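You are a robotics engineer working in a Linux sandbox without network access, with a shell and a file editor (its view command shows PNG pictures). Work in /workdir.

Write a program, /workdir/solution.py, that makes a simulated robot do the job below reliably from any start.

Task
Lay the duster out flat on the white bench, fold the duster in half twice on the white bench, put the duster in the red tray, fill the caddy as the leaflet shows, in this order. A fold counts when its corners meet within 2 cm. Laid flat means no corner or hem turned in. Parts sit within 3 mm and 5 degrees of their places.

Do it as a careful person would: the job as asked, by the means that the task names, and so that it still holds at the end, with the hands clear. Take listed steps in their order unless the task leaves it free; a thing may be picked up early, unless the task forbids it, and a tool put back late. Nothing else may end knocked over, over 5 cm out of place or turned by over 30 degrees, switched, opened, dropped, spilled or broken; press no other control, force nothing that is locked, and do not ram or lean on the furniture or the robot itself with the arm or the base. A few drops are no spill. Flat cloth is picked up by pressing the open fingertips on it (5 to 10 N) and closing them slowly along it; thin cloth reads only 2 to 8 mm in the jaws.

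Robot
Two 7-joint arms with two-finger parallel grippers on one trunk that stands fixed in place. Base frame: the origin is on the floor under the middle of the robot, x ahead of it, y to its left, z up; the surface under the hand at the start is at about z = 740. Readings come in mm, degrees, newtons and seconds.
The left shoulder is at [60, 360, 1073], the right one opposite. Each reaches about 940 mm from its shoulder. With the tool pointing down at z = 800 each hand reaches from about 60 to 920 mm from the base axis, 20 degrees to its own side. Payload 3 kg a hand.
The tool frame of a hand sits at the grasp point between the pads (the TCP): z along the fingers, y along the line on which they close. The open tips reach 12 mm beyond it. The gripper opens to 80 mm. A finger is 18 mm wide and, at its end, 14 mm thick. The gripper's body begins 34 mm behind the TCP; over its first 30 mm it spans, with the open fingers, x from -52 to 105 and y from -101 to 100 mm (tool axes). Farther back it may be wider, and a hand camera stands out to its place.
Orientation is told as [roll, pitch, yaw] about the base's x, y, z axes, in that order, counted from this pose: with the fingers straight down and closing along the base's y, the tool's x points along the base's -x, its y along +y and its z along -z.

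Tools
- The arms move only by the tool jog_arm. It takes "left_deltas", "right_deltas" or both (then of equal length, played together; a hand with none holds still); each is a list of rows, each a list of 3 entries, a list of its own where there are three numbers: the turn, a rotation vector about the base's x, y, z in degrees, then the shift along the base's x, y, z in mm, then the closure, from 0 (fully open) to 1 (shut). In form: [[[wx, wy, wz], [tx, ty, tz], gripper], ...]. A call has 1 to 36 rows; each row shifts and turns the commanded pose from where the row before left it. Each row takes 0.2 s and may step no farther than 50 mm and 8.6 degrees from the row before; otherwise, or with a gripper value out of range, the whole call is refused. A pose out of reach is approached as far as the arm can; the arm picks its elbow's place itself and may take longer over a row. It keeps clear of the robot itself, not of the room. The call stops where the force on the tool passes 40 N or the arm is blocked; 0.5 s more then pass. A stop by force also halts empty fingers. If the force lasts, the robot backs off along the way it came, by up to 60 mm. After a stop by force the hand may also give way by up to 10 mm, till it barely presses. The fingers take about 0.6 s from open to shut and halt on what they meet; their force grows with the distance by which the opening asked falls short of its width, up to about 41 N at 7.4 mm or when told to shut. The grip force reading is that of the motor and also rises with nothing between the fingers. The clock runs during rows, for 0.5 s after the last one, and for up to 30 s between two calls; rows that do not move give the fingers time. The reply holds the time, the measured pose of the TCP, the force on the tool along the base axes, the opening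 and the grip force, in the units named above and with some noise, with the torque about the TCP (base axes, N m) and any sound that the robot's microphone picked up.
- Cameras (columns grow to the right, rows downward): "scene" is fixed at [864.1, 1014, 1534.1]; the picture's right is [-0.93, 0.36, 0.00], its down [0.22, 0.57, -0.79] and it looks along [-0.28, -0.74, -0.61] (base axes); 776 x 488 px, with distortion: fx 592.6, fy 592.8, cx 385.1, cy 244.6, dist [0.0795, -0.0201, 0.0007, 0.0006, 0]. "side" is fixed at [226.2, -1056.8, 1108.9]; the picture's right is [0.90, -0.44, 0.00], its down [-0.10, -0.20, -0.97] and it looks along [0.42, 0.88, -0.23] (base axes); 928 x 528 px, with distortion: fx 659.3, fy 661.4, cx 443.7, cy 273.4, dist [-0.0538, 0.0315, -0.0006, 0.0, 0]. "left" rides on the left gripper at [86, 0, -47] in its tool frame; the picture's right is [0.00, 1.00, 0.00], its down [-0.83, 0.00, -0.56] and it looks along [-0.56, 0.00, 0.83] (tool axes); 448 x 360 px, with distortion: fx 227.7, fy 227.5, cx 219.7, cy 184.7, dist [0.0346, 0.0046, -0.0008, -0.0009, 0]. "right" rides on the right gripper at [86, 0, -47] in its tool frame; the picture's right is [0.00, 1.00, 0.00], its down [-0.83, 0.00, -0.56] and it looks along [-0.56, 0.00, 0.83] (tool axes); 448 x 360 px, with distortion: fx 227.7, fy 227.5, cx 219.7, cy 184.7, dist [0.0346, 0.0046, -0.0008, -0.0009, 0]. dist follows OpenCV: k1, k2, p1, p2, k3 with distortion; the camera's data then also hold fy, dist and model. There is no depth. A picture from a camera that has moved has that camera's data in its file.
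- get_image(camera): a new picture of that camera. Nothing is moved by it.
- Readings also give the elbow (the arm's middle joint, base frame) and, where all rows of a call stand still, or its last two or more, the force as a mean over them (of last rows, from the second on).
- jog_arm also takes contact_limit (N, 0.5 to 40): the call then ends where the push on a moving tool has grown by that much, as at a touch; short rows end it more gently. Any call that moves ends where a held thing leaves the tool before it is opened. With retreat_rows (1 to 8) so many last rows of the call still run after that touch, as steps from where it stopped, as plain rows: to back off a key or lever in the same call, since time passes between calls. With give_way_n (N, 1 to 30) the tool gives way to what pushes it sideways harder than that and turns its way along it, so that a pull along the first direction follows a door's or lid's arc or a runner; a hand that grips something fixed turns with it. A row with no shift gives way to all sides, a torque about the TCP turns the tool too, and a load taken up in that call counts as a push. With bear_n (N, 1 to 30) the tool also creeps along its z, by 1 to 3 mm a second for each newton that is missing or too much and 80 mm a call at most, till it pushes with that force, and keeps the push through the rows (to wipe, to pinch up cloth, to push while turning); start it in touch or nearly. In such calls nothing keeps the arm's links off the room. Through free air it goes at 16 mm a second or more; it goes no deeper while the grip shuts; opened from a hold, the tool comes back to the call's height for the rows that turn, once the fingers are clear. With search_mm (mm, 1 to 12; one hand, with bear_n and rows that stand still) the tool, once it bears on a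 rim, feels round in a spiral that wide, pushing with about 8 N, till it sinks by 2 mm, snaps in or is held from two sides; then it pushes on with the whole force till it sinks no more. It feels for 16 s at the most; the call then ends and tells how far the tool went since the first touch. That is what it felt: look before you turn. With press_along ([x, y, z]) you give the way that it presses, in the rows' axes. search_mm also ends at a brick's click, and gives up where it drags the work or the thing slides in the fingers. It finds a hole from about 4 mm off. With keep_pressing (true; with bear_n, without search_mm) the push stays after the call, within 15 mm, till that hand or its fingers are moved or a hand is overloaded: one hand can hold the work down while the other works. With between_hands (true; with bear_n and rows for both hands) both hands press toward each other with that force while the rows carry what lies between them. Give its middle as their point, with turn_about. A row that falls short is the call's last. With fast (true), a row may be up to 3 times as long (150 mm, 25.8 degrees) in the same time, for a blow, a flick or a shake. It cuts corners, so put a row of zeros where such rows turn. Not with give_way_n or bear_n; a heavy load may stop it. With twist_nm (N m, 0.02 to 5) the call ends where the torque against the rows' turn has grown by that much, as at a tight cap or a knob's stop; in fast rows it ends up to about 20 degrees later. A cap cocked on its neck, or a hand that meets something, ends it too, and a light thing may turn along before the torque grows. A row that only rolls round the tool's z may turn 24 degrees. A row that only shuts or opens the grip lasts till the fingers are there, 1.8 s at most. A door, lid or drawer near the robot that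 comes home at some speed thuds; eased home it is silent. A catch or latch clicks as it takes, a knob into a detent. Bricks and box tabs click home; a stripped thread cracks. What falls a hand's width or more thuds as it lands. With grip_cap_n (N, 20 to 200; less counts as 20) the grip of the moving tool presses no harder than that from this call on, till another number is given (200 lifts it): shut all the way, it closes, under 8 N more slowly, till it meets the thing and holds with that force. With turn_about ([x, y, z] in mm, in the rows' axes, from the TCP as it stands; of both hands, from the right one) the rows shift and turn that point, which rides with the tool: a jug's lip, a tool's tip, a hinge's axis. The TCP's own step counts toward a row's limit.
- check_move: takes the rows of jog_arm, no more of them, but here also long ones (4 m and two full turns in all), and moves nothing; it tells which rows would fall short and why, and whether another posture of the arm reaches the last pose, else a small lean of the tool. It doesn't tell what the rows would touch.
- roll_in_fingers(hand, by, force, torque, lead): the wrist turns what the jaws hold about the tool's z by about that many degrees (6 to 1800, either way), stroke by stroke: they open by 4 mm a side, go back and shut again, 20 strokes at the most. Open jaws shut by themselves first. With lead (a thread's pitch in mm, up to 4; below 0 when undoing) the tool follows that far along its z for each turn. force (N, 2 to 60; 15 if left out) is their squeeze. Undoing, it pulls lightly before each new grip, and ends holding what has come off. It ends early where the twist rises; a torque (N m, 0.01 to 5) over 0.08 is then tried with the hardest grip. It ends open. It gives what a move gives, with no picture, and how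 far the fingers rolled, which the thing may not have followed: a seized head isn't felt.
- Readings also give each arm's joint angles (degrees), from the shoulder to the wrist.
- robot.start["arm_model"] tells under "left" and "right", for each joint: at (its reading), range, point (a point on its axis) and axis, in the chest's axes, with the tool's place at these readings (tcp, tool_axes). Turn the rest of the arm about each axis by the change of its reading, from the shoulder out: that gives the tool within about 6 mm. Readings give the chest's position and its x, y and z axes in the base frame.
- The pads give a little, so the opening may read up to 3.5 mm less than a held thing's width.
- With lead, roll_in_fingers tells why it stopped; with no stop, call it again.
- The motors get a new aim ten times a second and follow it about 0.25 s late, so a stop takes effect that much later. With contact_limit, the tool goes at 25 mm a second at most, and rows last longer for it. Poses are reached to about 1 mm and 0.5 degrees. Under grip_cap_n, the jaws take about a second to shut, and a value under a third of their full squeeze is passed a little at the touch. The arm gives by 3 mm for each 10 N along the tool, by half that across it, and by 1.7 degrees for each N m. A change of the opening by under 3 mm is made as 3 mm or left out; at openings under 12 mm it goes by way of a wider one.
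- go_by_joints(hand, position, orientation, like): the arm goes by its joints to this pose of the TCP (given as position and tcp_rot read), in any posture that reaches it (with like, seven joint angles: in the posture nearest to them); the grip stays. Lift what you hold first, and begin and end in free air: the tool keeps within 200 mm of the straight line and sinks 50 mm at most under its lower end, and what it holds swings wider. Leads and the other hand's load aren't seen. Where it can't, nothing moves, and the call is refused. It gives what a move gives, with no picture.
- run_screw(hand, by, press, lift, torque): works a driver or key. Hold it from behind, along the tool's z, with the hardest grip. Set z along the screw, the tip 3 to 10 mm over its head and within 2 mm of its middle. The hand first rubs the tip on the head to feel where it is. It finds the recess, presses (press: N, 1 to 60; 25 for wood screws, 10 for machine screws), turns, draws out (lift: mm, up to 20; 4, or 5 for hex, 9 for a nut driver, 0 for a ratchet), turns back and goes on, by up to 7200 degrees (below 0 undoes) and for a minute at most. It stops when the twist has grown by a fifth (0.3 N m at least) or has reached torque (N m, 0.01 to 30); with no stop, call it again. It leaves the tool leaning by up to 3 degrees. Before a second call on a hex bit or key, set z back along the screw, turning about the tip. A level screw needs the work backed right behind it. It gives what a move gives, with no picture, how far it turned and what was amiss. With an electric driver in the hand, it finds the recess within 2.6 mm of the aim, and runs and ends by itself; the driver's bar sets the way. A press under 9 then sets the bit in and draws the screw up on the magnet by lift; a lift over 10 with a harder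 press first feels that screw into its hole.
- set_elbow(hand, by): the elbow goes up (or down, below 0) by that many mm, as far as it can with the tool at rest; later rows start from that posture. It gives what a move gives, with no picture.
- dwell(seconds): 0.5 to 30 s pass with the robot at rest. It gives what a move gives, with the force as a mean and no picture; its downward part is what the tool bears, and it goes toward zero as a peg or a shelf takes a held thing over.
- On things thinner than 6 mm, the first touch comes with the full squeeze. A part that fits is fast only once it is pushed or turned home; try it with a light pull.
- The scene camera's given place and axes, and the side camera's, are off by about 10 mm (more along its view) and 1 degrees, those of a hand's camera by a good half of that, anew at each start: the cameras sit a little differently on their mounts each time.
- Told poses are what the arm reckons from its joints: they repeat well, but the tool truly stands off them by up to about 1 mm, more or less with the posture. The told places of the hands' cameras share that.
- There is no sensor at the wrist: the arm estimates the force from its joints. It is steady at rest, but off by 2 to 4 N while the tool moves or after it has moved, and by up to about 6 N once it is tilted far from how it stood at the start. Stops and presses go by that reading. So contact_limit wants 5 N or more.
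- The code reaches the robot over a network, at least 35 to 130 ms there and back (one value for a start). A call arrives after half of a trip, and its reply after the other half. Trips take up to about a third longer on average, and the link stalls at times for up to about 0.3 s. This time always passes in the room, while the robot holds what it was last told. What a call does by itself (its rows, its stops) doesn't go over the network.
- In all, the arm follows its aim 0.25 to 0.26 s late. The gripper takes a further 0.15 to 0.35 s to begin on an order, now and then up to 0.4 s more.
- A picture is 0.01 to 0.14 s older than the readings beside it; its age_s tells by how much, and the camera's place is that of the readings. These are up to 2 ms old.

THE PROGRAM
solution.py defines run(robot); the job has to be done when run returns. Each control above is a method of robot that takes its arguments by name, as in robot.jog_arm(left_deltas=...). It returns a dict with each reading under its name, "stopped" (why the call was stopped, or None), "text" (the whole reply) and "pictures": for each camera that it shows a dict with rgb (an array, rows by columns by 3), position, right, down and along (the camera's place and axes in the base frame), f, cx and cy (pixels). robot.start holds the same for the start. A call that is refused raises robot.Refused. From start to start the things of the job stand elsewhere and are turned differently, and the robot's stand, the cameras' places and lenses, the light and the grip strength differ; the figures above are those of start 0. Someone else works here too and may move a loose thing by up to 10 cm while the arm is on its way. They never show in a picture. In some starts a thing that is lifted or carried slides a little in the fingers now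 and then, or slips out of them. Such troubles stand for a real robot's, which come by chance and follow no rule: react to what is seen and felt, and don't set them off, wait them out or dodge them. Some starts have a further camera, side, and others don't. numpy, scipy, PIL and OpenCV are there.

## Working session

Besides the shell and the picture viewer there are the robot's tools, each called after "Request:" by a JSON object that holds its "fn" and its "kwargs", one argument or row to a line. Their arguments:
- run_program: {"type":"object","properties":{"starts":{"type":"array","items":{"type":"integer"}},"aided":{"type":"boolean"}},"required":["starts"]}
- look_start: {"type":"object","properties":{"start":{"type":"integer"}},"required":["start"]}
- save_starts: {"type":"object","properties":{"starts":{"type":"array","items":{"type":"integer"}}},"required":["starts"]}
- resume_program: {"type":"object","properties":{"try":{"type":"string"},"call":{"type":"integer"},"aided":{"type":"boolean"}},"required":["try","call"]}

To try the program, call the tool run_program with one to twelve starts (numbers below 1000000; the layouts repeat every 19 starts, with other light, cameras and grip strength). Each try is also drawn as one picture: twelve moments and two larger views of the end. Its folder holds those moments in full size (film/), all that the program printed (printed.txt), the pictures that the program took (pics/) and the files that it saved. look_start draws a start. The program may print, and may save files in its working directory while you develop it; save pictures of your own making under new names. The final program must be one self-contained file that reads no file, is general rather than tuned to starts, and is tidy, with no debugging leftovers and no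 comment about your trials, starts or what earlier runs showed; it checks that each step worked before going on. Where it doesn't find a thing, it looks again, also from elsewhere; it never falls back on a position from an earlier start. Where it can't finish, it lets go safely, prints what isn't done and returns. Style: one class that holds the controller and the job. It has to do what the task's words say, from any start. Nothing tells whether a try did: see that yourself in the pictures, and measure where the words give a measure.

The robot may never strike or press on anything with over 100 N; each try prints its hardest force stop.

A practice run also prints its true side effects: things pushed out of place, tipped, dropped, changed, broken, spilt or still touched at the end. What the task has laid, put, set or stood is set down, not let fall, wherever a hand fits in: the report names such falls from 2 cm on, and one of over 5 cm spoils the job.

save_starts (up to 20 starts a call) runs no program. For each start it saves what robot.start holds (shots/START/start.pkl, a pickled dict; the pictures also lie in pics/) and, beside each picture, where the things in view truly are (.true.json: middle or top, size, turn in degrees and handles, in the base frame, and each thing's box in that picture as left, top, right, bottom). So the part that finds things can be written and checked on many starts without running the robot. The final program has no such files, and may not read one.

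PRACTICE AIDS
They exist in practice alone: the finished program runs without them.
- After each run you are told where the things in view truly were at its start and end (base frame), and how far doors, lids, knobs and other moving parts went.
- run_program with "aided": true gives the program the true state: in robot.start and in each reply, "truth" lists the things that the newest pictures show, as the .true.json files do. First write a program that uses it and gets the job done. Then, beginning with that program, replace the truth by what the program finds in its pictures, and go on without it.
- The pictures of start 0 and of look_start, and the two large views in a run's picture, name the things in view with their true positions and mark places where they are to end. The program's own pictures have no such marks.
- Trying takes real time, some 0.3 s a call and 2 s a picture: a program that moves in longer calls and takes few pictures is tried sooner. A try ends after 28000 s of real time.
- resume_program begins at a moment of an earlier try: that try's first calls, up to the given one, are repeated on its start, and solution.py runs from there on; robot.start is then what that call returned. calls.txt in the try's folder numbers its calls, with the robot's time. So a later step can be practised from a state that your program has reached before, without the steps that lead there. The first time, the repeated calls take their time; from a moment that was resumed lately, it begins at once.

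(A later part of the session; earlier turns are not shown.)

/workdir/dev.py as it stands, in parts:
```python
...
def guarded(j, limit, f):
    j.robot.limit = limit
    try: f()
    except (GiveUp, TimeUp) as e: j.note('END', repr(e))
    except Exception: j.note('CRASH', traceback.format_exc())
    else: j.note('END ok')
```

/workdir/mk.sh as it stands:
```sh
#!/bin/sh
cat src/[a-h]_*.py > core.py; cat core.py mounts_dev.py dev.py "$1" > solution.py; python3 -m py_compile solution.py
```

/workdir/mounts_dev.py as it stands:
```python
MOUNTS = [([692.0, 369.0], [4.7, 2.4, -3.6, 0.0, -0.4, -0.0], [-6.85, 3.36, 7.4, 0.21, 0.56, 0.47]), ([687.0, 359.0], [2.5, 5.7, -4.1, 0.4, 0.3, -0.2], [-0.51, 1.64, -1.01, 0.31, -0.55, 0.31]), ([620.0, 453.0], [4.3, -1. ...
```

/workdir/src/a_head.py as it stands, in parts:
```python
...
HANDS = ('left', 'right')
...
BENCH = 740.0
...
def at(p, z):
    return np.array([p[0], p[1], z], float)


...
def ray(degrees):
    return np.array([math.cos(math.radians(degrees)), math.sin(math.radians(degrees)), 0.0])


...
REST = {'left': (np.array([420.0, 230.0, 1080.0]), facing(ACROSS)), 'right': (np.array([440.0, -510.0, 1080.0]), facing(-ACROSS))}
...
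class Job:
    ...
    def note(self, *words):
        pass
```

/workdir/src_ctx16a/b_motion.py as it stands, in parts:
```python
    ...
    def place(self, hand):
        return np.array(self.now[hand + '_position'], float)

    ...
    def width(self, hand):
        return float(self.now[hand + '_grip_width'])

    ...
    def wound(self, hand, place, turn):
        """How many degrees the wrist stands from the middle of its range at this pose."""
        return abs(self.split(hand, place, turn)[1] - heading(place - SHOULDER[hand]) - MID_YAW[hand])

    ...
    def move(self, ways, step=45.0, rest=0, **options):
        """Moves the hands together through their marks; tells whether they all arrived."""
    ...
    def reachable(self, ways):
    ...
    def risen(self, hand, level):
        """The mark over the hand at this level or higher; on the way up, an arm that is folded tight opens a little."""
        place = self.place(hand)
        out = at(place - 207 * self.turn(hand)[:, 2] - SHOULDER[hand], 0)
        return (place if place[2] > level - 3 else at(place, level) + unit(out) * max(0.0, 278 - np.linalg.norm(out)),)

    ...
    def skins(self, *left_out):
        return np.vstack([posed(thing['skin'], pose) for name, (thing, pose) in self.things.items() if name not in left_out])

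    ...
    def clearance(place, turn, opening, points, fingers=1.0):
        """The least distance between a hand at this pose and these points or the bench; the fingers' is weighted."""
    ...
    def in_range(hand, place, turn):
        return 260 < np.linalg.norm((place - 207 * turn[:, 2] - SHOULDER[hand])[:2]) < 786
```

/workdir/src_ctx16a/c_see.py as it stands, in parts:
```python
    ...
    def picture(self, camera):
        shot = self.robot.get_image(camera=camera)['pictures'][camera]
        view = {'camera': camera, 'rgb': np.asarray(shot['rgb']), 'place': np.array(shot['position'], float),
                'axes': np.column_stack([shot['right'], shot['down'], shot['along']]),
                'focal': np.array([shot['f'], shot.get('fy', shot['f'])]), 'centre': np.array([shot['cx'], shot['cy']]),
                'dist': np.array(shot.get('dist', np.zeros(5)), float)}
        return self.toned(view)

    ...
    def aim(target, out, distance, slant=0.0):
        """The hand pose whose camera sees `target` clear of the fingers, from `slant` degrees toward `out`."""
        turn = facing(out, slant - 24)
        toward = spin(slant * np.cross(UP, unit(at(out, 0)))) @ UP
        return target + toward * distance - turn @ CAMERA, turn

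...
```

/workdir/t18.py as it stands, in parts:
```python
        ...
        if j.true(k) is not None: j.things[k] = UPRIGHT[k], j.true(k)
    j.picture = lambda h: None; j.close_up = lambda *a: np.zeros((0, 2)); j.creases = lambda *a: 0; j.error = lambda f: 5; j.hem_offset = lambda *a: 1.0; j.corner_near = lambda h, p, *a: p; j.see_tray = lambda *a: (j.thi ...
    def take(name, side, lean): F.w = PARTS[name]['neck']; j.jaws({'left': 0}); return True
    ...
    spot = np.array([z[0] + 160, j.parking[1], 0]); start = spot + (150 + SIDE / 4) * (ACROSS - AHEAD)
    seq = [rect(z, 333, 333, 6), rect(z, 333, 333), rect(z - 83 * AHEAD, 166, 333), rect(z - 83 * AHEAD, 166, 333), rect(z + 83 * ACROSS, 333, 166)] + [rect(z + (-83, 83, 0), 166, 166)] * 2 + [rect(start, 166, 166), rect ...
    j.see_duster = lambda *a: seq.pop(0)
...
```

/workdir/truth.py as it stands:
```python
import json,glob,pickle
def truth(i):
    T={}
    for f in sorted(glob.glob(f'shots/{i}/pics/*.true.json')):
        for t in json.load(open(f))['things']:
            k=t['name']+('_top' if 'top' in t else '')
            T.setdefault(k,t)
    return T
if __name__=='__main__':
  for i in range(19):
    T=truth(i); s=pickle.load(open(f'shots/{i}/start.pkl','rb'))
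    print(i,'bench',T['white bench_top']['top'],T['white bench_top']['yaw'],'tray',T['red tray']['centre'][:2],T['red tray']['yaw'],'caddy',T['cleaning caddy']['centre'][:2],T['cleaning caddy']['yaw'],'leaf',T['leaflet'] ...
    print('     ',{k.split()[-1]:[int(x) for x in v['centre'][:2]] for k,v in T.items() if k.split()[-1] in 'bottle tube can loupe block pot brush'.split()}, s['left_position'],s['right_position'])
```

```bash
cd /workdir && cat > e28.py <<'EOF'

class Exp(Dev):
    def corners_now(j):
        return np.array(j.T['duster']['own_corners'], float)
    def error(j, folds):
        c = j.corners_now()[:, :2]; d = np.linalg.norm(c[:, None] - c, axis=2)
        return d.max() if folds == 2 else (d + 999 * np.eye(4)).min(1).max()
    def laid(j, kind, start):
        if kind in ('pinched', 'placed') and j.T:
            j.last = kind
            j.picture('right')
            j.last = None
            j.note('STAGE', kind, j.corners_now().astype(int).tolist(), [j.place(h).round().astype(int).tolist() for h in HANDS], [j.width(h) for h in HANDS])
    def layer_left(j, *a):
        j.last = 'layer'
        r = super().layer_left(*a)
        j.last = None
        if j.T: j.note('LAYER', r, j.corners_now().astype(int).tolist(), j.place('left').round().tolist())
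        return r
    def slanted(j, corner, outs, tag, level=0.0):
        for out in outs:
            for hand in ('right', 'left'):
                pose = j.aim(at(corner, BENCH + 8 + level), ray(out), 170, 40)
                way = {hand: [j.risen(hand, 900), (at(pose[0], 900), pose[1], 0.0), (pose[0],)]}
                if j.in_range(hand, *pose) and j.wound(hand, *pose) < 130 and j.clearance(*pose, 80, j.skins()) > 10 and j.reachable(way):
                    j.move({h: [j.risen(h, 900), REST[h]] for h in HANDS} | way, rest=1, fast=True); j.last = (tag, corner, out); j.picture(hand); j.last = None
                    j.note('slanted', tag, hand, out, corner.round())
                    return
        j.note('slanted none', tag, corner.round())
    def turn_half(j, outline, box):
        outline, box = super().turn_half(outline, box)
        if box is not None:
            near, far = sorted(box[np.argsort(box[:, 1])[-2:]], key=lambda c: c[0])
            j.slanted(near, (135, 110), 'half near'); j.slanted(far, (45, 70, 90), 'half far')
        return outline, box
    def neat(j, outline, box, folds, level=0.0):
        seen = super().neat(outline, box, folds, level)
        if folds and j.T:
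            e = j.error(folds); j.note('VERDICT', folds, level, seen, 'true %.0f' % e, 'fumbles', j.fumbles, j.corners_now().astype(int).tolist())
            if folds == 2:
                j.slanted(box[np.argmax(box @ j.open_side)], (135, 120, 150), 'tray' if level else 'packet', level)
                if seen and e > 20:
                    j.note('OVERRULED'); return False
        return seen
def run(robot):
    j = Exp(robot)
    guarded(j, 3700, j.work)
EOF
./mk.sh e28.py && sed -i 's/j.hem_offset = lambda \*a: 1.0;/j.hem_offset = lambda *a: AHEAD; j.layer_left = lambda *a: i % 2 == 0;/; s/\[rect(z + (-83, 83, 0), 166, 166)\] \* 2/[rect(z + (-83, 83, 0), 166, 166)] * 2/' t18.py && python3 t18.py
```

```text
0 [ 520. -210.    0.] True [] ['square_up', ('FOLDING', 0, 5.199999999999999, 50, 'lean 10'), ('FOLDING', 1, 11.0, 50, 'lean 0'), ('DO', 'hem', 77, [([354.0, -44.0], 13, 7), ([354.0, -376.0], 13, 7)])] 692 116
1 [ 543. -228.    0.] True [] ['square_up', ('FOLDING', 0, 5.199999999999999, 50, 'lean 6'), ('FOLDING', 1, 11.0, 50, 'lean 0'), ('DO', 'hem', 77, [([377.0, -61.0], 13, 7), ([377.0, -394.0], 13, 7)])] 628 98
2 [ 520. -266.    0.] True [] ['square_up', ('FOLDING', 0, 5.199999999999999, 50, 'lean 10'), ('FOLDING', 1, 11.0, 50, 'lean 0'), 'DO'] 705 116
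3 [ 543. -260.    0.] True [('loupe', [428.0, 60.0])] ['square_up', ('FOLDING', 0, 5.199999999999999, 50, 'lean 10'), ('FOLDING', 1, 11.0, 50, 'lean 6'), 'DO'] 664 104
4 [ 520. -210.    0.] True [] ['square_up', ('FOLDING', 0, 5.199999999999999, 50, 'lean 10'), ('FOLDING', 1, 11.0, 50, 'lean 0'), 'DO'] 692 116
5 [ 593. -174.    0.] True [('loupe', [688.0, 446.0])] ['square_up', ('FOLDING', 0, 5.199999999999999, 50, 'lean 6'), ('FOLDING', 1, 11.0, 50, 'lean 6'), 'DO'] 669 104
6 [ 543. -220.    0.] True [] ['square_up', ('FOLDING', 0, 5.199999999999999, 50, 'lean 10'), ('FOLDING', 1, 11.0, 50, 'lean 0'), 'DO'] 696 116
7 [ 520. -241.    0.] True [] ['square_up', ('FOLDING', 0, 5.199999999999999, 50, 'lean 10'), ('FOLDING', 1, 11.0, 50, 'lean 0'), 'DO'] 637 98
8 [ 593. -174.    0.] True [('tube', [478.0, 146.0])] ['square_up', ('FOLDING', 0, 5.199999999999999, 50, 'lean 10'), ('FOLDING', 1, 11.0, 50, 'lean 6'), 'DO'] 727 122
9 [ 489. -254.    0.] True [] ['square_up', ('FOLDING', 0, 5.199999999999999, 50, 'lean 10'), ('FOLDING', 1, 11.0, 50, 'lean 0'), 'DO'] 635 98
10 [ 593. -174.    0.] True [('bottle', [658.0, 446.0]), ('brush', [538.0, 206.0]), ('pot', [598.0, 146.0])] ['square_up', ('FOLDING', 0, 5.199999999999999, 50, 'lean 6'), ('FOLDING', 1, 11.0, 50, 'lean 6'), 'DO'] 800 134
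11 [ 543. -238.    0.] True [] ['square_up', ('FOLDING', 0, 5.199999999999999, 50, 'lean 10'), ('FOLDING', 1, 11.0, 50, 'lean 0'), 'DO'] 627 98
12 [ 543. -210.    0.] True [] ['square_up', ('FOLDING', 0, 5.199999999999999, 50, 'lean 10'), ('FOLDING', 1, 11.0, 50, 'lean 0'), 'DO'] 693 116
13 [ 543. -224.    0.] True [] ['square_up', ('FOLDING', 0, 5.199999999999999, 50, 'lean 10'), ('FOLDING', 1, 11.0, 50, 'lean 0'), 'DO'] 626 98
14 [ 543. -210.    0.] True [] ['square_up', ('FOLDING', 0, 5.199999999999999, 50, 'lean 10'), ('FOLDING', 1, 11.0, 50, 'lean 0'), 'DO'] 693 116
15 [ 543. -220.    0.] True [] ['square_up', ('FOLDING', 0, 5.199999999999999, 50, 'lean 10'), ('FOLDING', 1, 11.0, 50, 'lean 0'), 'DO'] 627 98
16 [ 543. -220.    0.] True [] ['square_up', ('FOLDING', 0, 5.199999999999999, 50, 'lean 10'), ('FOLDING', 1, 11.0, 50, 'lean 0'), 'DO'] 696 116
17 [ 489. -301.    0.] True [] ['square_up', ('FOLDING', 0, 5.199999999999999, 50, 'lean 10'), ('FOLDING', 1, 11.0, 50, 'lean 0'), 'DO'] 629 98
18 [ 593. -174.    0.] True [('pot', [478.0, 446.0])] ['square_up', ('FOLDING', 0, 5.199999999999999, 50, 'lean 10'), ('FOLDING', 1, 11.0, 50, 'lean 6'), 'DO'] 740 122
```

```bash
cd /workdir && sed -i 's/if seen and e > 20:/if seen and e > 20 and level:/' e28.py && ./mk.sh e28.py && cp -r src src_ctx16b
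```

```text
(no output)
```

Request:
{"fn": "run_program", "kwargs": {
  "starts": [152,153,155,157,158,160,161,162,165,168,169,170],
  "aided": true
}}

```text
start 152: the program ran to its end; ended at 825 s after 465 calls; force stops 5, the hardest at 40 N; side effects: kit tray was pushed out of place; kit cloth is still touched; picture: runs/051_start152/film.png
truly, at the start (base frame, mm): duster middle [550.0, -4.0, 762.0], its own corners [[452.0, 65.0, 750.0], [511.0, -35.0, 742.0], [512.0, -84.0, 755.0], [622.0, 50.0, 741.0]], 28% lying open; white bench top [648.0, 50.0, 740.0], turned -90.0 degrees; red tray top [498.0, -275.0, 744.0], turned -90.0 degrees; cleaning caddy middle [621.0, 270.0, 757.0], turned -176.0 degrees; alcohol bottle middle [447.0, 396.0, 792.0], turned -6.0 degrees; swab tube middle [419.0, 326.0, 791.0], turned 10.0 degrees; contact cleaner can middle [482.0, 592.0, 794.0], turned -78.0 degrees; inspection loupe middle [414.0, 464.0, 769.0], turned 41.0 degrees; abrasive block middle [525.0, 416.0, 772.0], turned -118.0 degrees; grease pot middle [448.0, 218.0, 770.0], turned 63.0 degrees; terminal brush middle [355.0, 509.0, 781.0], turned -93.0 degrees; leaflet middle [854.0, 342.0, 873.0], turned -87.0 degrees; red tray middle [498.0, -275.0, 752.0], turned -90.0 degrees
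truly, at the end (base frame, mm): duster middle [424.0, -135.0, 746.0], its own corners [[359.0, -65.0, 750.0], [342.0, -77.0, 757.0], [349.0, -57.0, 745.0], [345.0, -69.0, 749.0]], 24% lying open; white bench top [648.0, 50.0, 740.0], turned -90.0 degrees; red tray top [867.0, -393.0, 744.0], turned -90.0 degrees; cleaning caddy middle [621.0, 270.0, 757.0], turned -176.0 degrees; alcohol bottle middle [447.0, 396.0, 792.0], turned -6.0 degrees; swab tube middle [419.0, 326.0, 791.0], turned 10.0 degrees; contact cleaner can middle [482.0, 592.0, 794.0], turned -78.0 degrees; inspection loupe middle [414.0, 464.0, 769.0], turned 41.0 degrees; abrasive block middle [525.0, 416.0, 772.0], turned -118.0 degrees; grease pot middle [448.0, 218.0, 770.0], turned 63.0 degrees; terminal brush middle [355.0, 509.0, 781.0], turned -93.0 degrees

start 153: the program ran to its end; ended at 888 s after 475 calls; force stops 11, the hardest at 40 N; side effects: kit tray was pushed out of place; kit cloth is still touched; picture: runs/051_start153/film.png
truly, at the start (base frame, mm): duster middle [617.0, -85.0, 762.0], its own corners [[515.0, -71.0, 747.0], [587.0, -127.0, 741.0], [587.0, -180.0, 749.0], [633.0, 16.0, 741.0]], 21% lying open; white bench top [698.0, -50.0, 740.0], turned -90.0 degrees; red tray top [548.0, -375.0, 744.0], turned -90.0 degrees; cleaning caddy middle [616.0, 269.0, 757.0], turned 142.0 degrees; alcohol bottle middle [440.0, 329.0, 792.0], turned 83.0 degrees; swab tube middle [372.0, 362.0, 791.0], turned -125.0 degrees; contact cleaner can middle [422.0, 74.0, 794.0], turned 111.0 degrees; inspection loupe middle [432.0, 415.0, 769.0], turned 81.0 degrees; abrasive block middle [587.0, 87.0, 772.0], turned -123.0 degrees; grease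 pot middle [399.0, 484.0, 770.0], turned 10.0 degrees; terminal brush middle [523.0, 475.0, 781.0], turned 139.0 degrees; leaflet middle [860.0, 168.0, 873.0], turned -90.0 degrees; red tray middle [548.0, -375.0, 752.0], turned -90.0 degrees
truly, at the end (base frame, mm): duster middle [485.0, -230.0, 1057.0], its own corners [[519.0, -349.0, 968.0], [493.0, -69.0, 1095.0], [484.0, -59.0, 1107.0], [529.0, -350.0, 1006.0]], 19% lying open; white bench top [698.0, -50.0, 740.0], turned -90.0 degrees; red tray top [914.0, -495.0, 744.0], turned -90.0 degrees; cleaning caddy middle [616.0, 269.0, 757.0], turned 142.0 degrees; alcohol bottle middle [440.0, 329.0, 792.0], turned 83.0 degrees; swab tube middle [372.0, 362.0, 791.0], turned -125.0 degrees; contact cleaner can middle [422.0, 74.0, 794.0], turned 111.0 degrees; inspection loupe middle [432.0, 415.0, 769.0], turned 81.0 degrees; abrasive block middle [587.0, 87.0, 772.0], turned -123.0 degrees; grease pot middle [399.0, 484.0, 770.0], turned 10.0 degrees; terminal brush middle [523.0, 475.0, 781.0], turned 139.0 degrees

start 155: the program ran to its end; ended at 878 s after 476 calls; force stops 5, the hardest at 40 N; side effects: kit tray was pushed out of place; kit cloth is still touched; picture: runs/051_start155/film.png
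truly, at the start (base frame, mm): duster middle [673.0, -46.0, 763.0], its own corners [[586.0, -3.0, 756.0], [635.0, -62.0, 741.0], [648.0, -121.0, 763.0], [695.0, 54.0, 741.0]], 24% lying open; white bench top [698.0, -50.0, 740.0], turned -90.0 degrees; red tray top [548.0, -375.0, 744.0], turned -90.0 degrees; cleaning caddy middle [662.0, 286.0, 757.0], turned -173.0 degrees; alcohol bottle middle [450.0, 202.0, 792.0], turned 91.0 degrees; swab tube middle [423.0, 260.0, 791.0], turned -133.0 degrees; contact cleaner can middle [561.0, 433.0, 794.0], turned 146.0 degrees; inspection loupe middle [428.0, -21.0, 769.0], turned -109.0 degrees; abrasive block middle [476.0, 505.0, 772.0], turned 79.0 degrees; grease pot middle [444.0, 399.0, 770.0], turned 61.0 degrees; terminal brush middle [573.0, 63.0, 781.0], turned -148.0 degrees; red tray middle [548.0, -375.0, 752.0], turned -90.0 degrees
truly, at the end (base frame, mm): duster middle [492.0, -287.0, 1062.0], its own corners [[510.0, -274.0, 896.0], [501.0, -390.0, 1072.0], [482.0, -327.0, 965.0], [496.0, -78.0, 1112.0]], 16% lying open; white bench top [698.0, -50.0, 740.0], turned -90.0 degrees; red tray top [916.0, -494.0, 744.0], turned -90.0 degrees; cleaning caddy middle [662.0, 286.0, 757.0], turned -173.0 degrees; alcohol bottle middle [450.0, 202.0, 792.0], turned 91.0 degrees; swab tube middle [423.0, 260.0, 791.0], turned -133.0 degrees; contact cleaner can middle [561.0, 433.0, 794.0], turned 146.0 degrees; inspection loupe middle [430.0, 62.0, 769.0], turned -109.0 degrees; abrasive block middle [476.0, 505.0, 772.0], turned 79.0 degrees; grease pot middle [444.0, 399.0, 770.0], turned 61.0 degrees; terminal brush middle [573.0, 63.0, 781.0], turned -148.0 degrees

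start 157: the program ran to its end; ended at 942 s after 494 calls; force stops 3, the hardest at 40 N; side effects: kit tray was pushed out of place; kit cloth is still touched; picture: runs/051_start157/film.png
truly, at the start (base frame, mm): duster middle [614.0, -78.0, 764.0], its own corners [[524.0, -16.0, 752.0], [551.0, -94.0, 742.0], [565.0, -138.0, 741.0], [667.0, -25.0, 741.0]], 23% lying open; white bench top [748.0, -50.0, 740.0], turned -90.0 degrees; red tray top [598.0, -375.0, 744.0], turned -90.0 degrees; cleaning caddy middle [704.0, 179.0, 757.0], turned 116.0 degrees; alcohol bottle middle [466.0, 270.0, 792.0], turned 69.0 degrees; swab tube middle [494.0, 371.0, 791.0], turned 94.0 degrees; contact cleaner can middle [554.0, 224.0, 794.0], turned 12.0 degrees; inspection loupe middle [516.0, 74.0, 769.0], turned -83.0 degrees; abrasive block middle [478.0, 438.0, 772.0], turned 157.0 degrees; grease pot middle [601.0, 347.0, 770.0], turned -19.0 degrees; terminal brush middle [539.0, 133.0, 781.0], turned 179.0 degrees; red tray middle [598.0, -375.0, 752.0], turned -90.0 degrees; leaflet middle [953.0, 213.0, 873.0], turned -98.0 degrees
truly, at the end (base frame, mm): duster middle [647.0, -137.0, 749.0], its own corners [[468.0, -171.0, 752.0], [729.0, -314.0, 748.0], [731.0, -18.0, 750.0], [731.0, -6.0, 755.0]], 55% lying open; white bench top [748.0, -50.0, 740.0], turned -90.0 degrees; red tray top [942.0, -489.0, 744.0], turned -90.0 degrees; cleaning caddy middle [704.0, 179.0, 757.0], turned 116.0 degrees; alcohol bottle middle [466.0, 270.0, 792.0], turned 69.0 degrees; swab tube middle [494.0, 371.0, 791.0], turned 94.0 degrees; contact cleaner can middle [554.0, 224.0, 794.0], turned 12.0 degrees; inspection loupe middle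 [689.0, 447.0, 769.0], turned -83.0 degrees; abrasive block middle [478.0, 438.0, 772.0], turned 157.0 degrees; grease pot middle [601.0, 347.0, 770.0], turned -19.0 degrees; terminal brush middle [539.0, 133.0, 781.0], turned 179.0 degrees; red tray middle [942.0, -489.0, 752.0], turned -90.0 degrees; leaflet middle [953.0, 213.0, 873.0], turned -98.0 degrees

start 158: the program ran to its end; ended at 893 s after 524 calls; force stops 8, the hardest at 40 N; side effects: kit tray was pushed out of place; kit cloth is still touched; picture: runs/051_start158/film.png
truly, at the start (base frame, mm): duster middle [617.0, -47.0, 763.0], its own corners [[518.0, 4.0, 746.0], [578.0, -74.0, 754.0], [577.0, -117.0, 745.0], [719.0, 11.0, 741.0]], 26% lying open; white bench top [698.0, 0.0, 740.0], turned -90.0 degrees; red tray top [548.0, -325.0, 744.0], turned -90.0 degrees; cleaning caddy middle [701.0, 246.0, 757.0], turned 70.0 degrees; alcohol bottle middle [502.0, 254.0, 792.0], turned 150.0 degrees; swab tube middle [438.0, 487.0, 791.0], turned -97.0 degrees; contact cleaner can middle [570.0, 231.0, 794.0], turned -176.0 degrees; inspection loupe middle [408.0, 149.0, 769.0], turned 174.0 degrees; abrasive block middle [434.0, 305.0, 772.0], turned 128.0 degrees; grease pot middle [507.0, 113.0, 770.0], turned 92.0 degrees; terminal brush middle [496.0, 440.0, 781.0], turned 4.0 degrees; leaflet middle [922.0, 295.0, 873.0], turned -90.0 degrees; red tray middle [548.0, -325.0, 752.0], turned -90.0 degrees
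truly, at the end (base frame, mm): duster middle [578.0, -149.0, 754.0], its own corners [[503.0, -230.0, 741.0], [579.0, -154.0, 747.0], [543.0, -139.0, 754.0], [561.0, -213.0, 743.0]], 17% lying open; white bench top [698.0, 0.0, 740.0], turned -90.0 degrees; red tray top [916.0, -444.0, 744.0], turned -90.0 degrees; cleaning caddy middle [701.0, 246.0, 757.0], turned 70.0 degrees; alcohol bottle middle [502.0, 254.0, 792.0], turned 150.0 degrees; swab tube middle [438.0, 487.0, 791.0], turned -97.0 degrees; contact cleaner can middle [570.0, 231.0, 794.0], turned -176.0 degrees; inspection loupe middle [408.0, 149.0, 769.0], turned 174.0 degrees; abrasive block middle [434.0, 305.0, 772.0], turned 128.0 degrees; grease pot middle [507.0, 113.0, 770.0], turned 92.0 degrees; terminal brush middle [496.0, 440.0, 781.0], turned 4.0 degrees; red tray middle [916.0, -444.0, 752.0], turned -90.0 degrees

start 160: the program ran to its end; ended at 948 s after 545 calls; force stops 1, the hardest at 40 N; side effects: kit tray was pushed out of place; kit cloth is still touched; picture: runs/051_start160/film.png
truly, at the start (base frame, mm): duster middle [676.0, 35.0, 765.0], its own corners [[589.0, 96.0, 752.0], [617.0, 19.0, 755.0], [612.0, -38.0, 741.0], [725.0, 128.0, 741.0]], 23% lying open; white bench top [748.0, 50.0, 740.0], turned -90.0 degrees; red tray top [598.0, -275.0, 744.0], turned -90.0 degrees; cleaning caddy middle [729.0, 270.0, 757.0], turned 75.0 degrees; alcohol bottle middle [626.0, 464.0, 792.0], turned 160.0 degrees; swab tube middle [537.0, 111.0, 791.0], turned -91.0 degrees; contact cleaner can middle [494.0, 430.0, 794.0], turned -141.0 degrees; inspection loupe middle [531.0, 255.0, 769.0], turned 39.0 degrees; abrasive block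 middle [595.0, 558.0, 772.0], turned 48.0 degrees; grease pot middle [707.0, 508.0, 770.0], turned 25.0 degrees; terminal brush middle [563.0, 491.0, 781.0], turned -69.0 degrees; red tray middle [598.0, -275.0, 752.0], turned -90.0 degrees
truly, at the end (base frame, mm): duster middle [600.0, -183.0, 742.0], its own corners [[437.0, -353.0, 748.0], [759.0, -327.0, 765.0], [765.0, -14.0, 741.0], [438.0, -27.0, 741.0]], 97% lying open; white bench top [748.0, 50.0, 740.0], turned -90.0 degrees; red tray top [954.0, -394.0, 744.0], turned -90.0 degrees; cleaning caddy middle [729.0, 270.0, 757.0], turned 75.0 degrees; alcohol bottle middle [626.0, 464.0, 792.0], turned 160.0 degrees; swab tube middle [480.0, 151.0, 791.0], turned -91.0 degrees; contact cleaner can middle [494.0, 430.0, 794.0], turned -141.0 degrees; inspection loupe middle [531.0, 255.0, 769.0], turned 39.0 degrees; abrasive block middle [595.0, 558.0, 772.0], turned 48.0 degrees; grease pot middle [707.0, 508.0, 770.0], turned 25.0 degrees; terminal brush middle [563.0, 491.0, 781.0], turned -69.0 degrees; red tray middle [954.0, -394.0, 752.0], turned -90.0 degrees

start 161: the program ran to its end; ended at 1180 s after 654 calls; force stops 7, the hardest at 40 N; side effects: none; picture: runs/051_start161/film.png
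truly, at the start (base frame, mm): duster middle [452.0, -127.0, 763.0], its own corners [[359.0, -64.0, 752.0], [406.0, -143.0, 757.0], [414.0, -190.0, 756.0], [524.0, -72.0, 741.0]], 26% lying open; white bench top [598.0, -50.0, 740.0], turned -90.0 degrees; red tray top [448.0, -375.0, 744.0], turned -90.0 degrees; cleaning caddy middle [528.0, 171.0, 757.0], turned 105.0 degrees; alcohol bottle middle [351.0, 209.0, 792.0], turned 8.0 degrees; swab tube middle [381.0, 494.0, 791.0], turned -41.0 degrees; contact cleaner can middle [332.0, 322.0, 794.0], turned -30.0 degrees; inspection loupe middle [395.0, 305.0, 769.0], turned 2.0 degrees; abrasive block middle [563.0, 401.0, 772.0], turned 174.0 degrees; grease pot middle [388.0, 53.0, 770.0], turned 99.0 degrees; terminal brush middle [477.0, 453.0, 781.0], turned -1.0 degrees; leaflet middle [780.0, 196.0, 873.0], turned -89.0 degrees; red tray middle [448.0, -375.0, 752.0], turned -90.0 degrees
truly, at the end (base frame, mm): duster middle [456.0, -359.0, 748.0], its own corners [[387.0, -270.0, 747.0], [392.0, -285.0, 757.0], [390.0, -278.0, 765.0], [385.0, -269.0, 745.0]], 26% lying open; white bench top [598.0, -50.0, 740.0], turned -90.0 degrees; red tray top [447.0, -375.0, 744.0], turned -90.0 degrees; cleaning caddy middle [528.0, 171.0, 757.0], turned 105.0 degrees; alcohol bottle middle [514.0, 88.0, 796.0], turned 7.0 degrees; swab tube middle [501.0, 140.0, 795.0], turned -41.0 degrees; contact cleaner can middle [488.0, 190.0, 798.0], turned -32.0 degrees; inspection loupe middle [474.0, 239.0, 773.0], turned -28.0 degrees; abrasive block middle [578.0, 113.0, 776.0], turned 106.0 degrees; grease pot middle [560.0, 180.0, 774.0], turned 68.0 degrees; terminal brush middle [543.0, 248.0, 785.0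], turned 105.0 degrees; red tray middle [447.0, -375.0, 752.0], turned -90.0 degrees; leaflet middle [780.0, 196.0, 873.0], turned -89.0 degrees
The job is done.

start 162: the program ran to its end; ended at 861 s after 478 calls; force stops 1, the hardest at 40 N; side effects: none; picture: runs/051_start162/film.png
truly, at the start (base frame, mm): duster middle [624.0, -121.0, 763.0], its own corners [[550.0, -24.0, 741.0], [583.0, -131.0, 741.0], [564.0, -223.0, 742.0], [707.0, -76.0, 741.0]], 28% lying open; white bench top [748.0, -50.0, 740.0], turned -90.0 degrees; red tray top [598.0, -375.0, 744.0], turned -90.0 degrees; cleaning caddy middle [720.0, 296.0, 757.0], turned 38.0 degrees; alcohol bottle middle [424.0, 51.0, 792.0], turned 112.0 degrees; swab tube middle [543.0, 407.0, 791.0], turned 70.0 degrees; contact cleaner can middle [493.0, 125.0, 794.0], turned -135.0 degrees; inspection loupe middle [443.0, 259.0, 769.0], turned 122.0 degrees; abrasive block middle [518.0, 330.0, 772.0], turned 28.0 degrees; grease pot middle [640.0, 71.0, 770.0], turned -168.0 degrees; terminal brush middle [708.0, 56.0, 781.0], turned -96.0 degrees; red tray middle [598.0, -375.0, 752.0], turned -90.0 degrees
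truly, at the end (base frame, mm): duster middle [596.0, -371.0, 748.0], its own corners [[514.0, -294.0, 748.0], [516.0, -289.0, 745.0], [523.0, -295.0, 762.0], [519.0, -296.0, 763.0]], 26% lying open; white bench top [748.0, -50.0, 740.0], turned -90.0 degrees; red tray top [598.0, -375.0, 744.0], turned -90.0 degrees; cleaning caddy middle [720.0, 296.0, 757.0], turned 38.0 degrees; alcohol bottle middle [639.0, 277.0, 796.0], turned 112.0 degrees; swab tube middle [682.0, 308.0, 795.0], turned 70.0 degrees; contact cleaner can middle [720.0, 341.0, 798.0], turned -135.0 degrees; inspection loupe middle [761.0, 372.0, 773.0], turned 122.0 degrees; abrasive block middle [686.0, 226.0, 776.0], turned 39.0 degrees; grease pot middle [742.0, 269.0, 774.0], turned -167.0 degrees; terminal brush middle [796.0, 315.0, 785.0], turned -141.0 degrees; red tray middle [598.0, -375.0, 752.0], turned -90.0 degrees
The job is done.

start 165: the program ran to its end; ended at 833 s after 470 calls; force stops 4, the hardest at 48 N; side effects: kit tray was pushed out of place; picture: runs/051_start165/film.png
truly, at the start (base frame, mm): duster middle [653.0, 4.0, 761.0], its own corners [[553.0, 67.0, 760.0], [603.0, -29.0, 757.0], [617.0, -88.0, 774.0], [732.0, 53.0, 741.0]], 29% lying open; white bench top [698.0, 0.0, 740.0], turned -90.0 degrees; red tray top [548.0, -325.0, 744.0], turned -90.0 degrees; cleaning caddy middle [687.0, 359.0, 757.0], turned -128.0 degrees; alcohol bottle middle [385.0, 302.0, 792.0], turned -64.0 degrees; swab tube middle [496.0, 564.0, 791.0], turned -122.0 degrees; contact cleaner can middle [603.0, 116.0, 794.0], turned 169.0 degrees; inspection loupe middle [453.0, 427.0, 769.0], turned 112.0 degrees; abrasive block middle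 [527.0, 83.0, 772.0], turned 87.0 degrees; grease pot middle [495.0, 359.0, 770.0], turned -13.0 degrees; terminal brush middle [507.0, 269.0, 781.0], turned -56.0 degrees; red tray middle [548.0, -325.0, 752.0], turned -90.0 degrees
truly, at the end (base frame, mm): duster middle [467.0, -233.0, 743.0], its own corners [[364.0, -389.0, 745.0], [391.0, -64.0, 741.0], [407.0, -66.0, 746.0], [393.0, -385.0, 752.0]], 53% lying open; white bench top [698.0, 0.0, 740.0], turned -90.0 degrees; red tray top [914.0, -444.0, 744.0], turned -90.0 degrees; cleaning caddy middle [687.0, 359.0, 757.0], turned -128.0 degrees; alcohol bottle middle [385.0, 302.0, 792.0], turned -64.0 degrees; swab tube middle [496.0, 564.0, 791.0], turned -122.0 degrees; contact cleaner can middle [603.0, 116.0, 794.0], turned 169.0 degrees; inspection loupe middle [453.0, 427.0, 769.0], turned 112.0 degrees; abrasive block middle [527.0, 83.0, 772.0], turned 87.0 degrees; grease pot middle [495.0, 359.0, 770.0], turned -13.0 degrees; terminal brush middle [507.0, 269.0, 781.0], turned -56.0 degrees

start 168: the program ran to its end; ended at 885 s after 478 calls; force stops 15, the hardest at 44 N; side effects: kit tray was pushed out of place; kit cloth is still touched; picture: runs/051_start168/film.png
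truly, at the start (base frame, mm): duster middle [564.0, -25.0, 764.0], its own corners [[486.0, 46.0, 759.0], [504.0, -37.0, 742.0], [513.0, -96.0, 773.0], [628.0, 65.0, 741.0]], 26% lying open; white bench top [698.0, 0.0, 740.0], turned -90.0 degrees; red tray top [548.0, -325.0, 744.0], turned -90.0 degrees; cleaning caddy middle [584.0, 216.0, 757.0], turned -98.0 degrees; alcohol bottle middle [543.0, 503.0, 792.0], turned -75.0 degrees; swab tube middle [454.0, 302.0, 791.0], turned 18.0 degrees; contact cleaner can middle [436.0, 405.0, 794.0], turned 51.0 degrees; inspection loupe middle [656.0, 380.0, 769.0], turned -7.0 degrees; abrasive block middle [457.0, 531.0, 772.0], turned 159.0 degrees; grease pot middle [588.0, 390.0, 770.0], turned 2.0 degrees; terminal brush middle [465.0, 228.0, 781.0], turned -39.0 degrees; leaflet middle [820.0, 329.0, 873.0], turned -87.0 degrees; red tray middle [548.0, -325.0, 752.0], turned -90.0 degrees
truly, at the end (base frame, mm): duster middle [524.0, -121.0, 745.0], its own corners [[358.0, -127.0, 755.0], [605.0, 19.0, 751.0], [597.0, 25.0, 744.0], [356.0, -124.0, 741.0]], 46% lying open; white bench top [698.0, 0.0, 740.0], turned -90.0 degrees; red tray top [915.0, -443.0, 744.0], turned -90.0 degrees; cleaning caddy middle [584.0, 216.0, 757.0], turned -98.0 degrees; alcohol bottle middle [543.0, 503.0, 792.0], turned -75.0 degrees; swab tube middle [454.0, 302.0, 791.0], turned 18.0 degrees; contact cleaner can middle [436.0, 405.0, 794.0], turned 51.0 degrees; inspection loupe middle [656.0, 380.0, 769.0], turned -7.0 degrees; abrasive block middle [457.0, 531.0, 772.0], turned 159.0 degrees; grease pot middle [588.0, 390.0, 770.0], turned 2.0 degrees; terminal brush middle [465.0, 228.0, 781.0], turned -39.0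 degrees; leaflet middle [820.0, 329.0, 873.0], turned -87.0 degrees

start 169: the program ran to its end; ended at 847 s after 487 calls; force stops 14, the hardest at 40 N; side effects: kit tray was pushed out of place; kit cloth is still touched; picture: runs/051_start169/film.png
truly, at the start (base frame, mm): duster middle [489.0, -39.0, 763.0], its own corners [[382.0, -2.0, 757.0], [453.0, -65.0, 750.0], [462.0, -127.0, 758.0], [541.0, 44.0, 741.0]], 28% lying open; white bench top [598.0, -50.0, 740.0], turned -90.0 degrees; red tray top [448.0, -375.0, 744.0], turned -90.0 degrees; cleaning caddy middle [582.0, 359.0, 757.0], turned -18.0 degrees; alcohol bottle middle [295.0, 4.0, 792.0], turned -6.0 degrees; swab tube middle [302.0, 119.0, 791.0], turned 82.0 degrees; contact cleaner can middle [524.0, 51.0, 794.0], turned 27.0 degrees; inspection loupe middle [514.0, 118.0, 769.0], turned -49.0 degrees; abrasive block middle [630.0, 115.0, 772.0], turned -26.0 degrees; grease pot middle [447.0, 201.0, 770.0], turned -146.0 degrees; terminal brush middle [417.0, 81.0, 781.0], turned -93.0 degrees; leaflet middle [833.0, 283.0, 873.0], turned -91.0 degrees; red tray middle [448.0, -375.0, 752.0], turned -90.0 degrees
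truly, at the end (base frame, mm): duster middle [555.0, -331.0, 751.0], its own corners [[485.0, -366.0, 746.0], [587.0, -137.0, 771.0], [412.0, -275.0, 761.0], [511.0, -474.0, 751.0]], 41% lying open; red tray top [815.0, -493.0, 744.0], turned -90.0 degrees; cleaning caddy middle [582.0, 359.0, 757.0], turned -18.0 degrees; alcohol bottle middle [295.0, 4.0, 792.0], turned -6.0 degrees; swab tube middle [302.0, 119.0, 791.0], turned 82.0 degrees; contact cleaner can middle [524.0, 51.0, 794.0], turned 27.0 degrees; inspection loupe middle [514.0, 118.0, 769.0], turned -49.0 degrees; abrasive block middle [630.0, 115.0, 772.0], turned -26.0 degrees; grease pot middle [447.0, 201.0, 770.0], turned -146.0 degrees; terminal brush middle [417.0, 81.0, 781.0], turned -93.0 degrees; red tray middle [815.0, -493.0, 752.0], turned -90.0 degrees

start 170: the program ran to its end; ended at 939 s after 541 calls; force stops 1, the hardest at 40 N; side effects: none; picture: runs/051_start170/film.png
truly, at the start (base frame, mm): duster middle [638.0, -7.0, 763.0], its own corners [[547.0, 38.0, 754.0], [589.0, -32.0, 741.0], [573.0, -69.0, 741.0], [720.0, 55.0, 741.0]], 25% lying open; white bench top [748.0, -50.0, 740.0], turned -90.0 degrees; red tray top [598.0, -375.0, 744.0], turned -90.0 degrees; cleaning caddy middle [682.0, 345.0, 757.0], turned -65.0 degrees; alcohol bottle middle [502.0, 349.0, 792.0], turned -132.0 degrees; swab tube middle [463.0, 261.0, 791.0], turned 66.0 degrees; contact cleaner can middle [541.0, 229.0, 794.0], turned 13.0 degrees; inspection loupe middle [551.0, 128.0, 769.0], turned -101.0 degrees; abrasive block middle [646.0, 156.0, 772.0], turned -169.0 degrees; grease pot middle [484.0, 61.0, 770.0], turned 123.0 degrees;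 terminal brush middle [451.0, 141.0, 781.0], turned -140.0 degrees; red tray middle [598.0, -375.0, 752.0], turned -90.0 degrees
truly, at the end (base frame, mm): duster middle [592.0, -370.0, 750.0], its own corners [[511.0, -295.0, 749.0], [507.0, -299.0, 748.0], [508.0, -292.0, 745.0], [517.0, -294.0, 756.0]], 26% lying open; white bench top [748.0, -50.0, 740.0], turned -90.0 degrees; red tray top [598.0, -375.0, 744.0], turned -90.0 degrees; cleaning caddy middle [678.0, 344.0, 757.0], turned -65.0 degrees; alcohol bottle middle [678.0, 428.0, 796.0], turned -132.0 degrees; swab tube middle [700.0, 379.0, 795.0], turned 65.0 degrees; contact cleaner can middle [720.0, 334.0, 798.0], turned 13.0 degrees; inspection loupe middle [743.0, 287.0, 773.0], turned -102.0 degrees; abrasive block middle [619.0, 393.0, 776.0], turned -65.0 degrees; grease pot middle [647.0, 329.0, 774.0], turned 127.0 degrees; terminal brush middle [677.0, 267.0, 785.0], turned -64.0 degrees; red tray middle [598.0, -375.0, 752.0], turned -90.0 degrees
The job is done.
```

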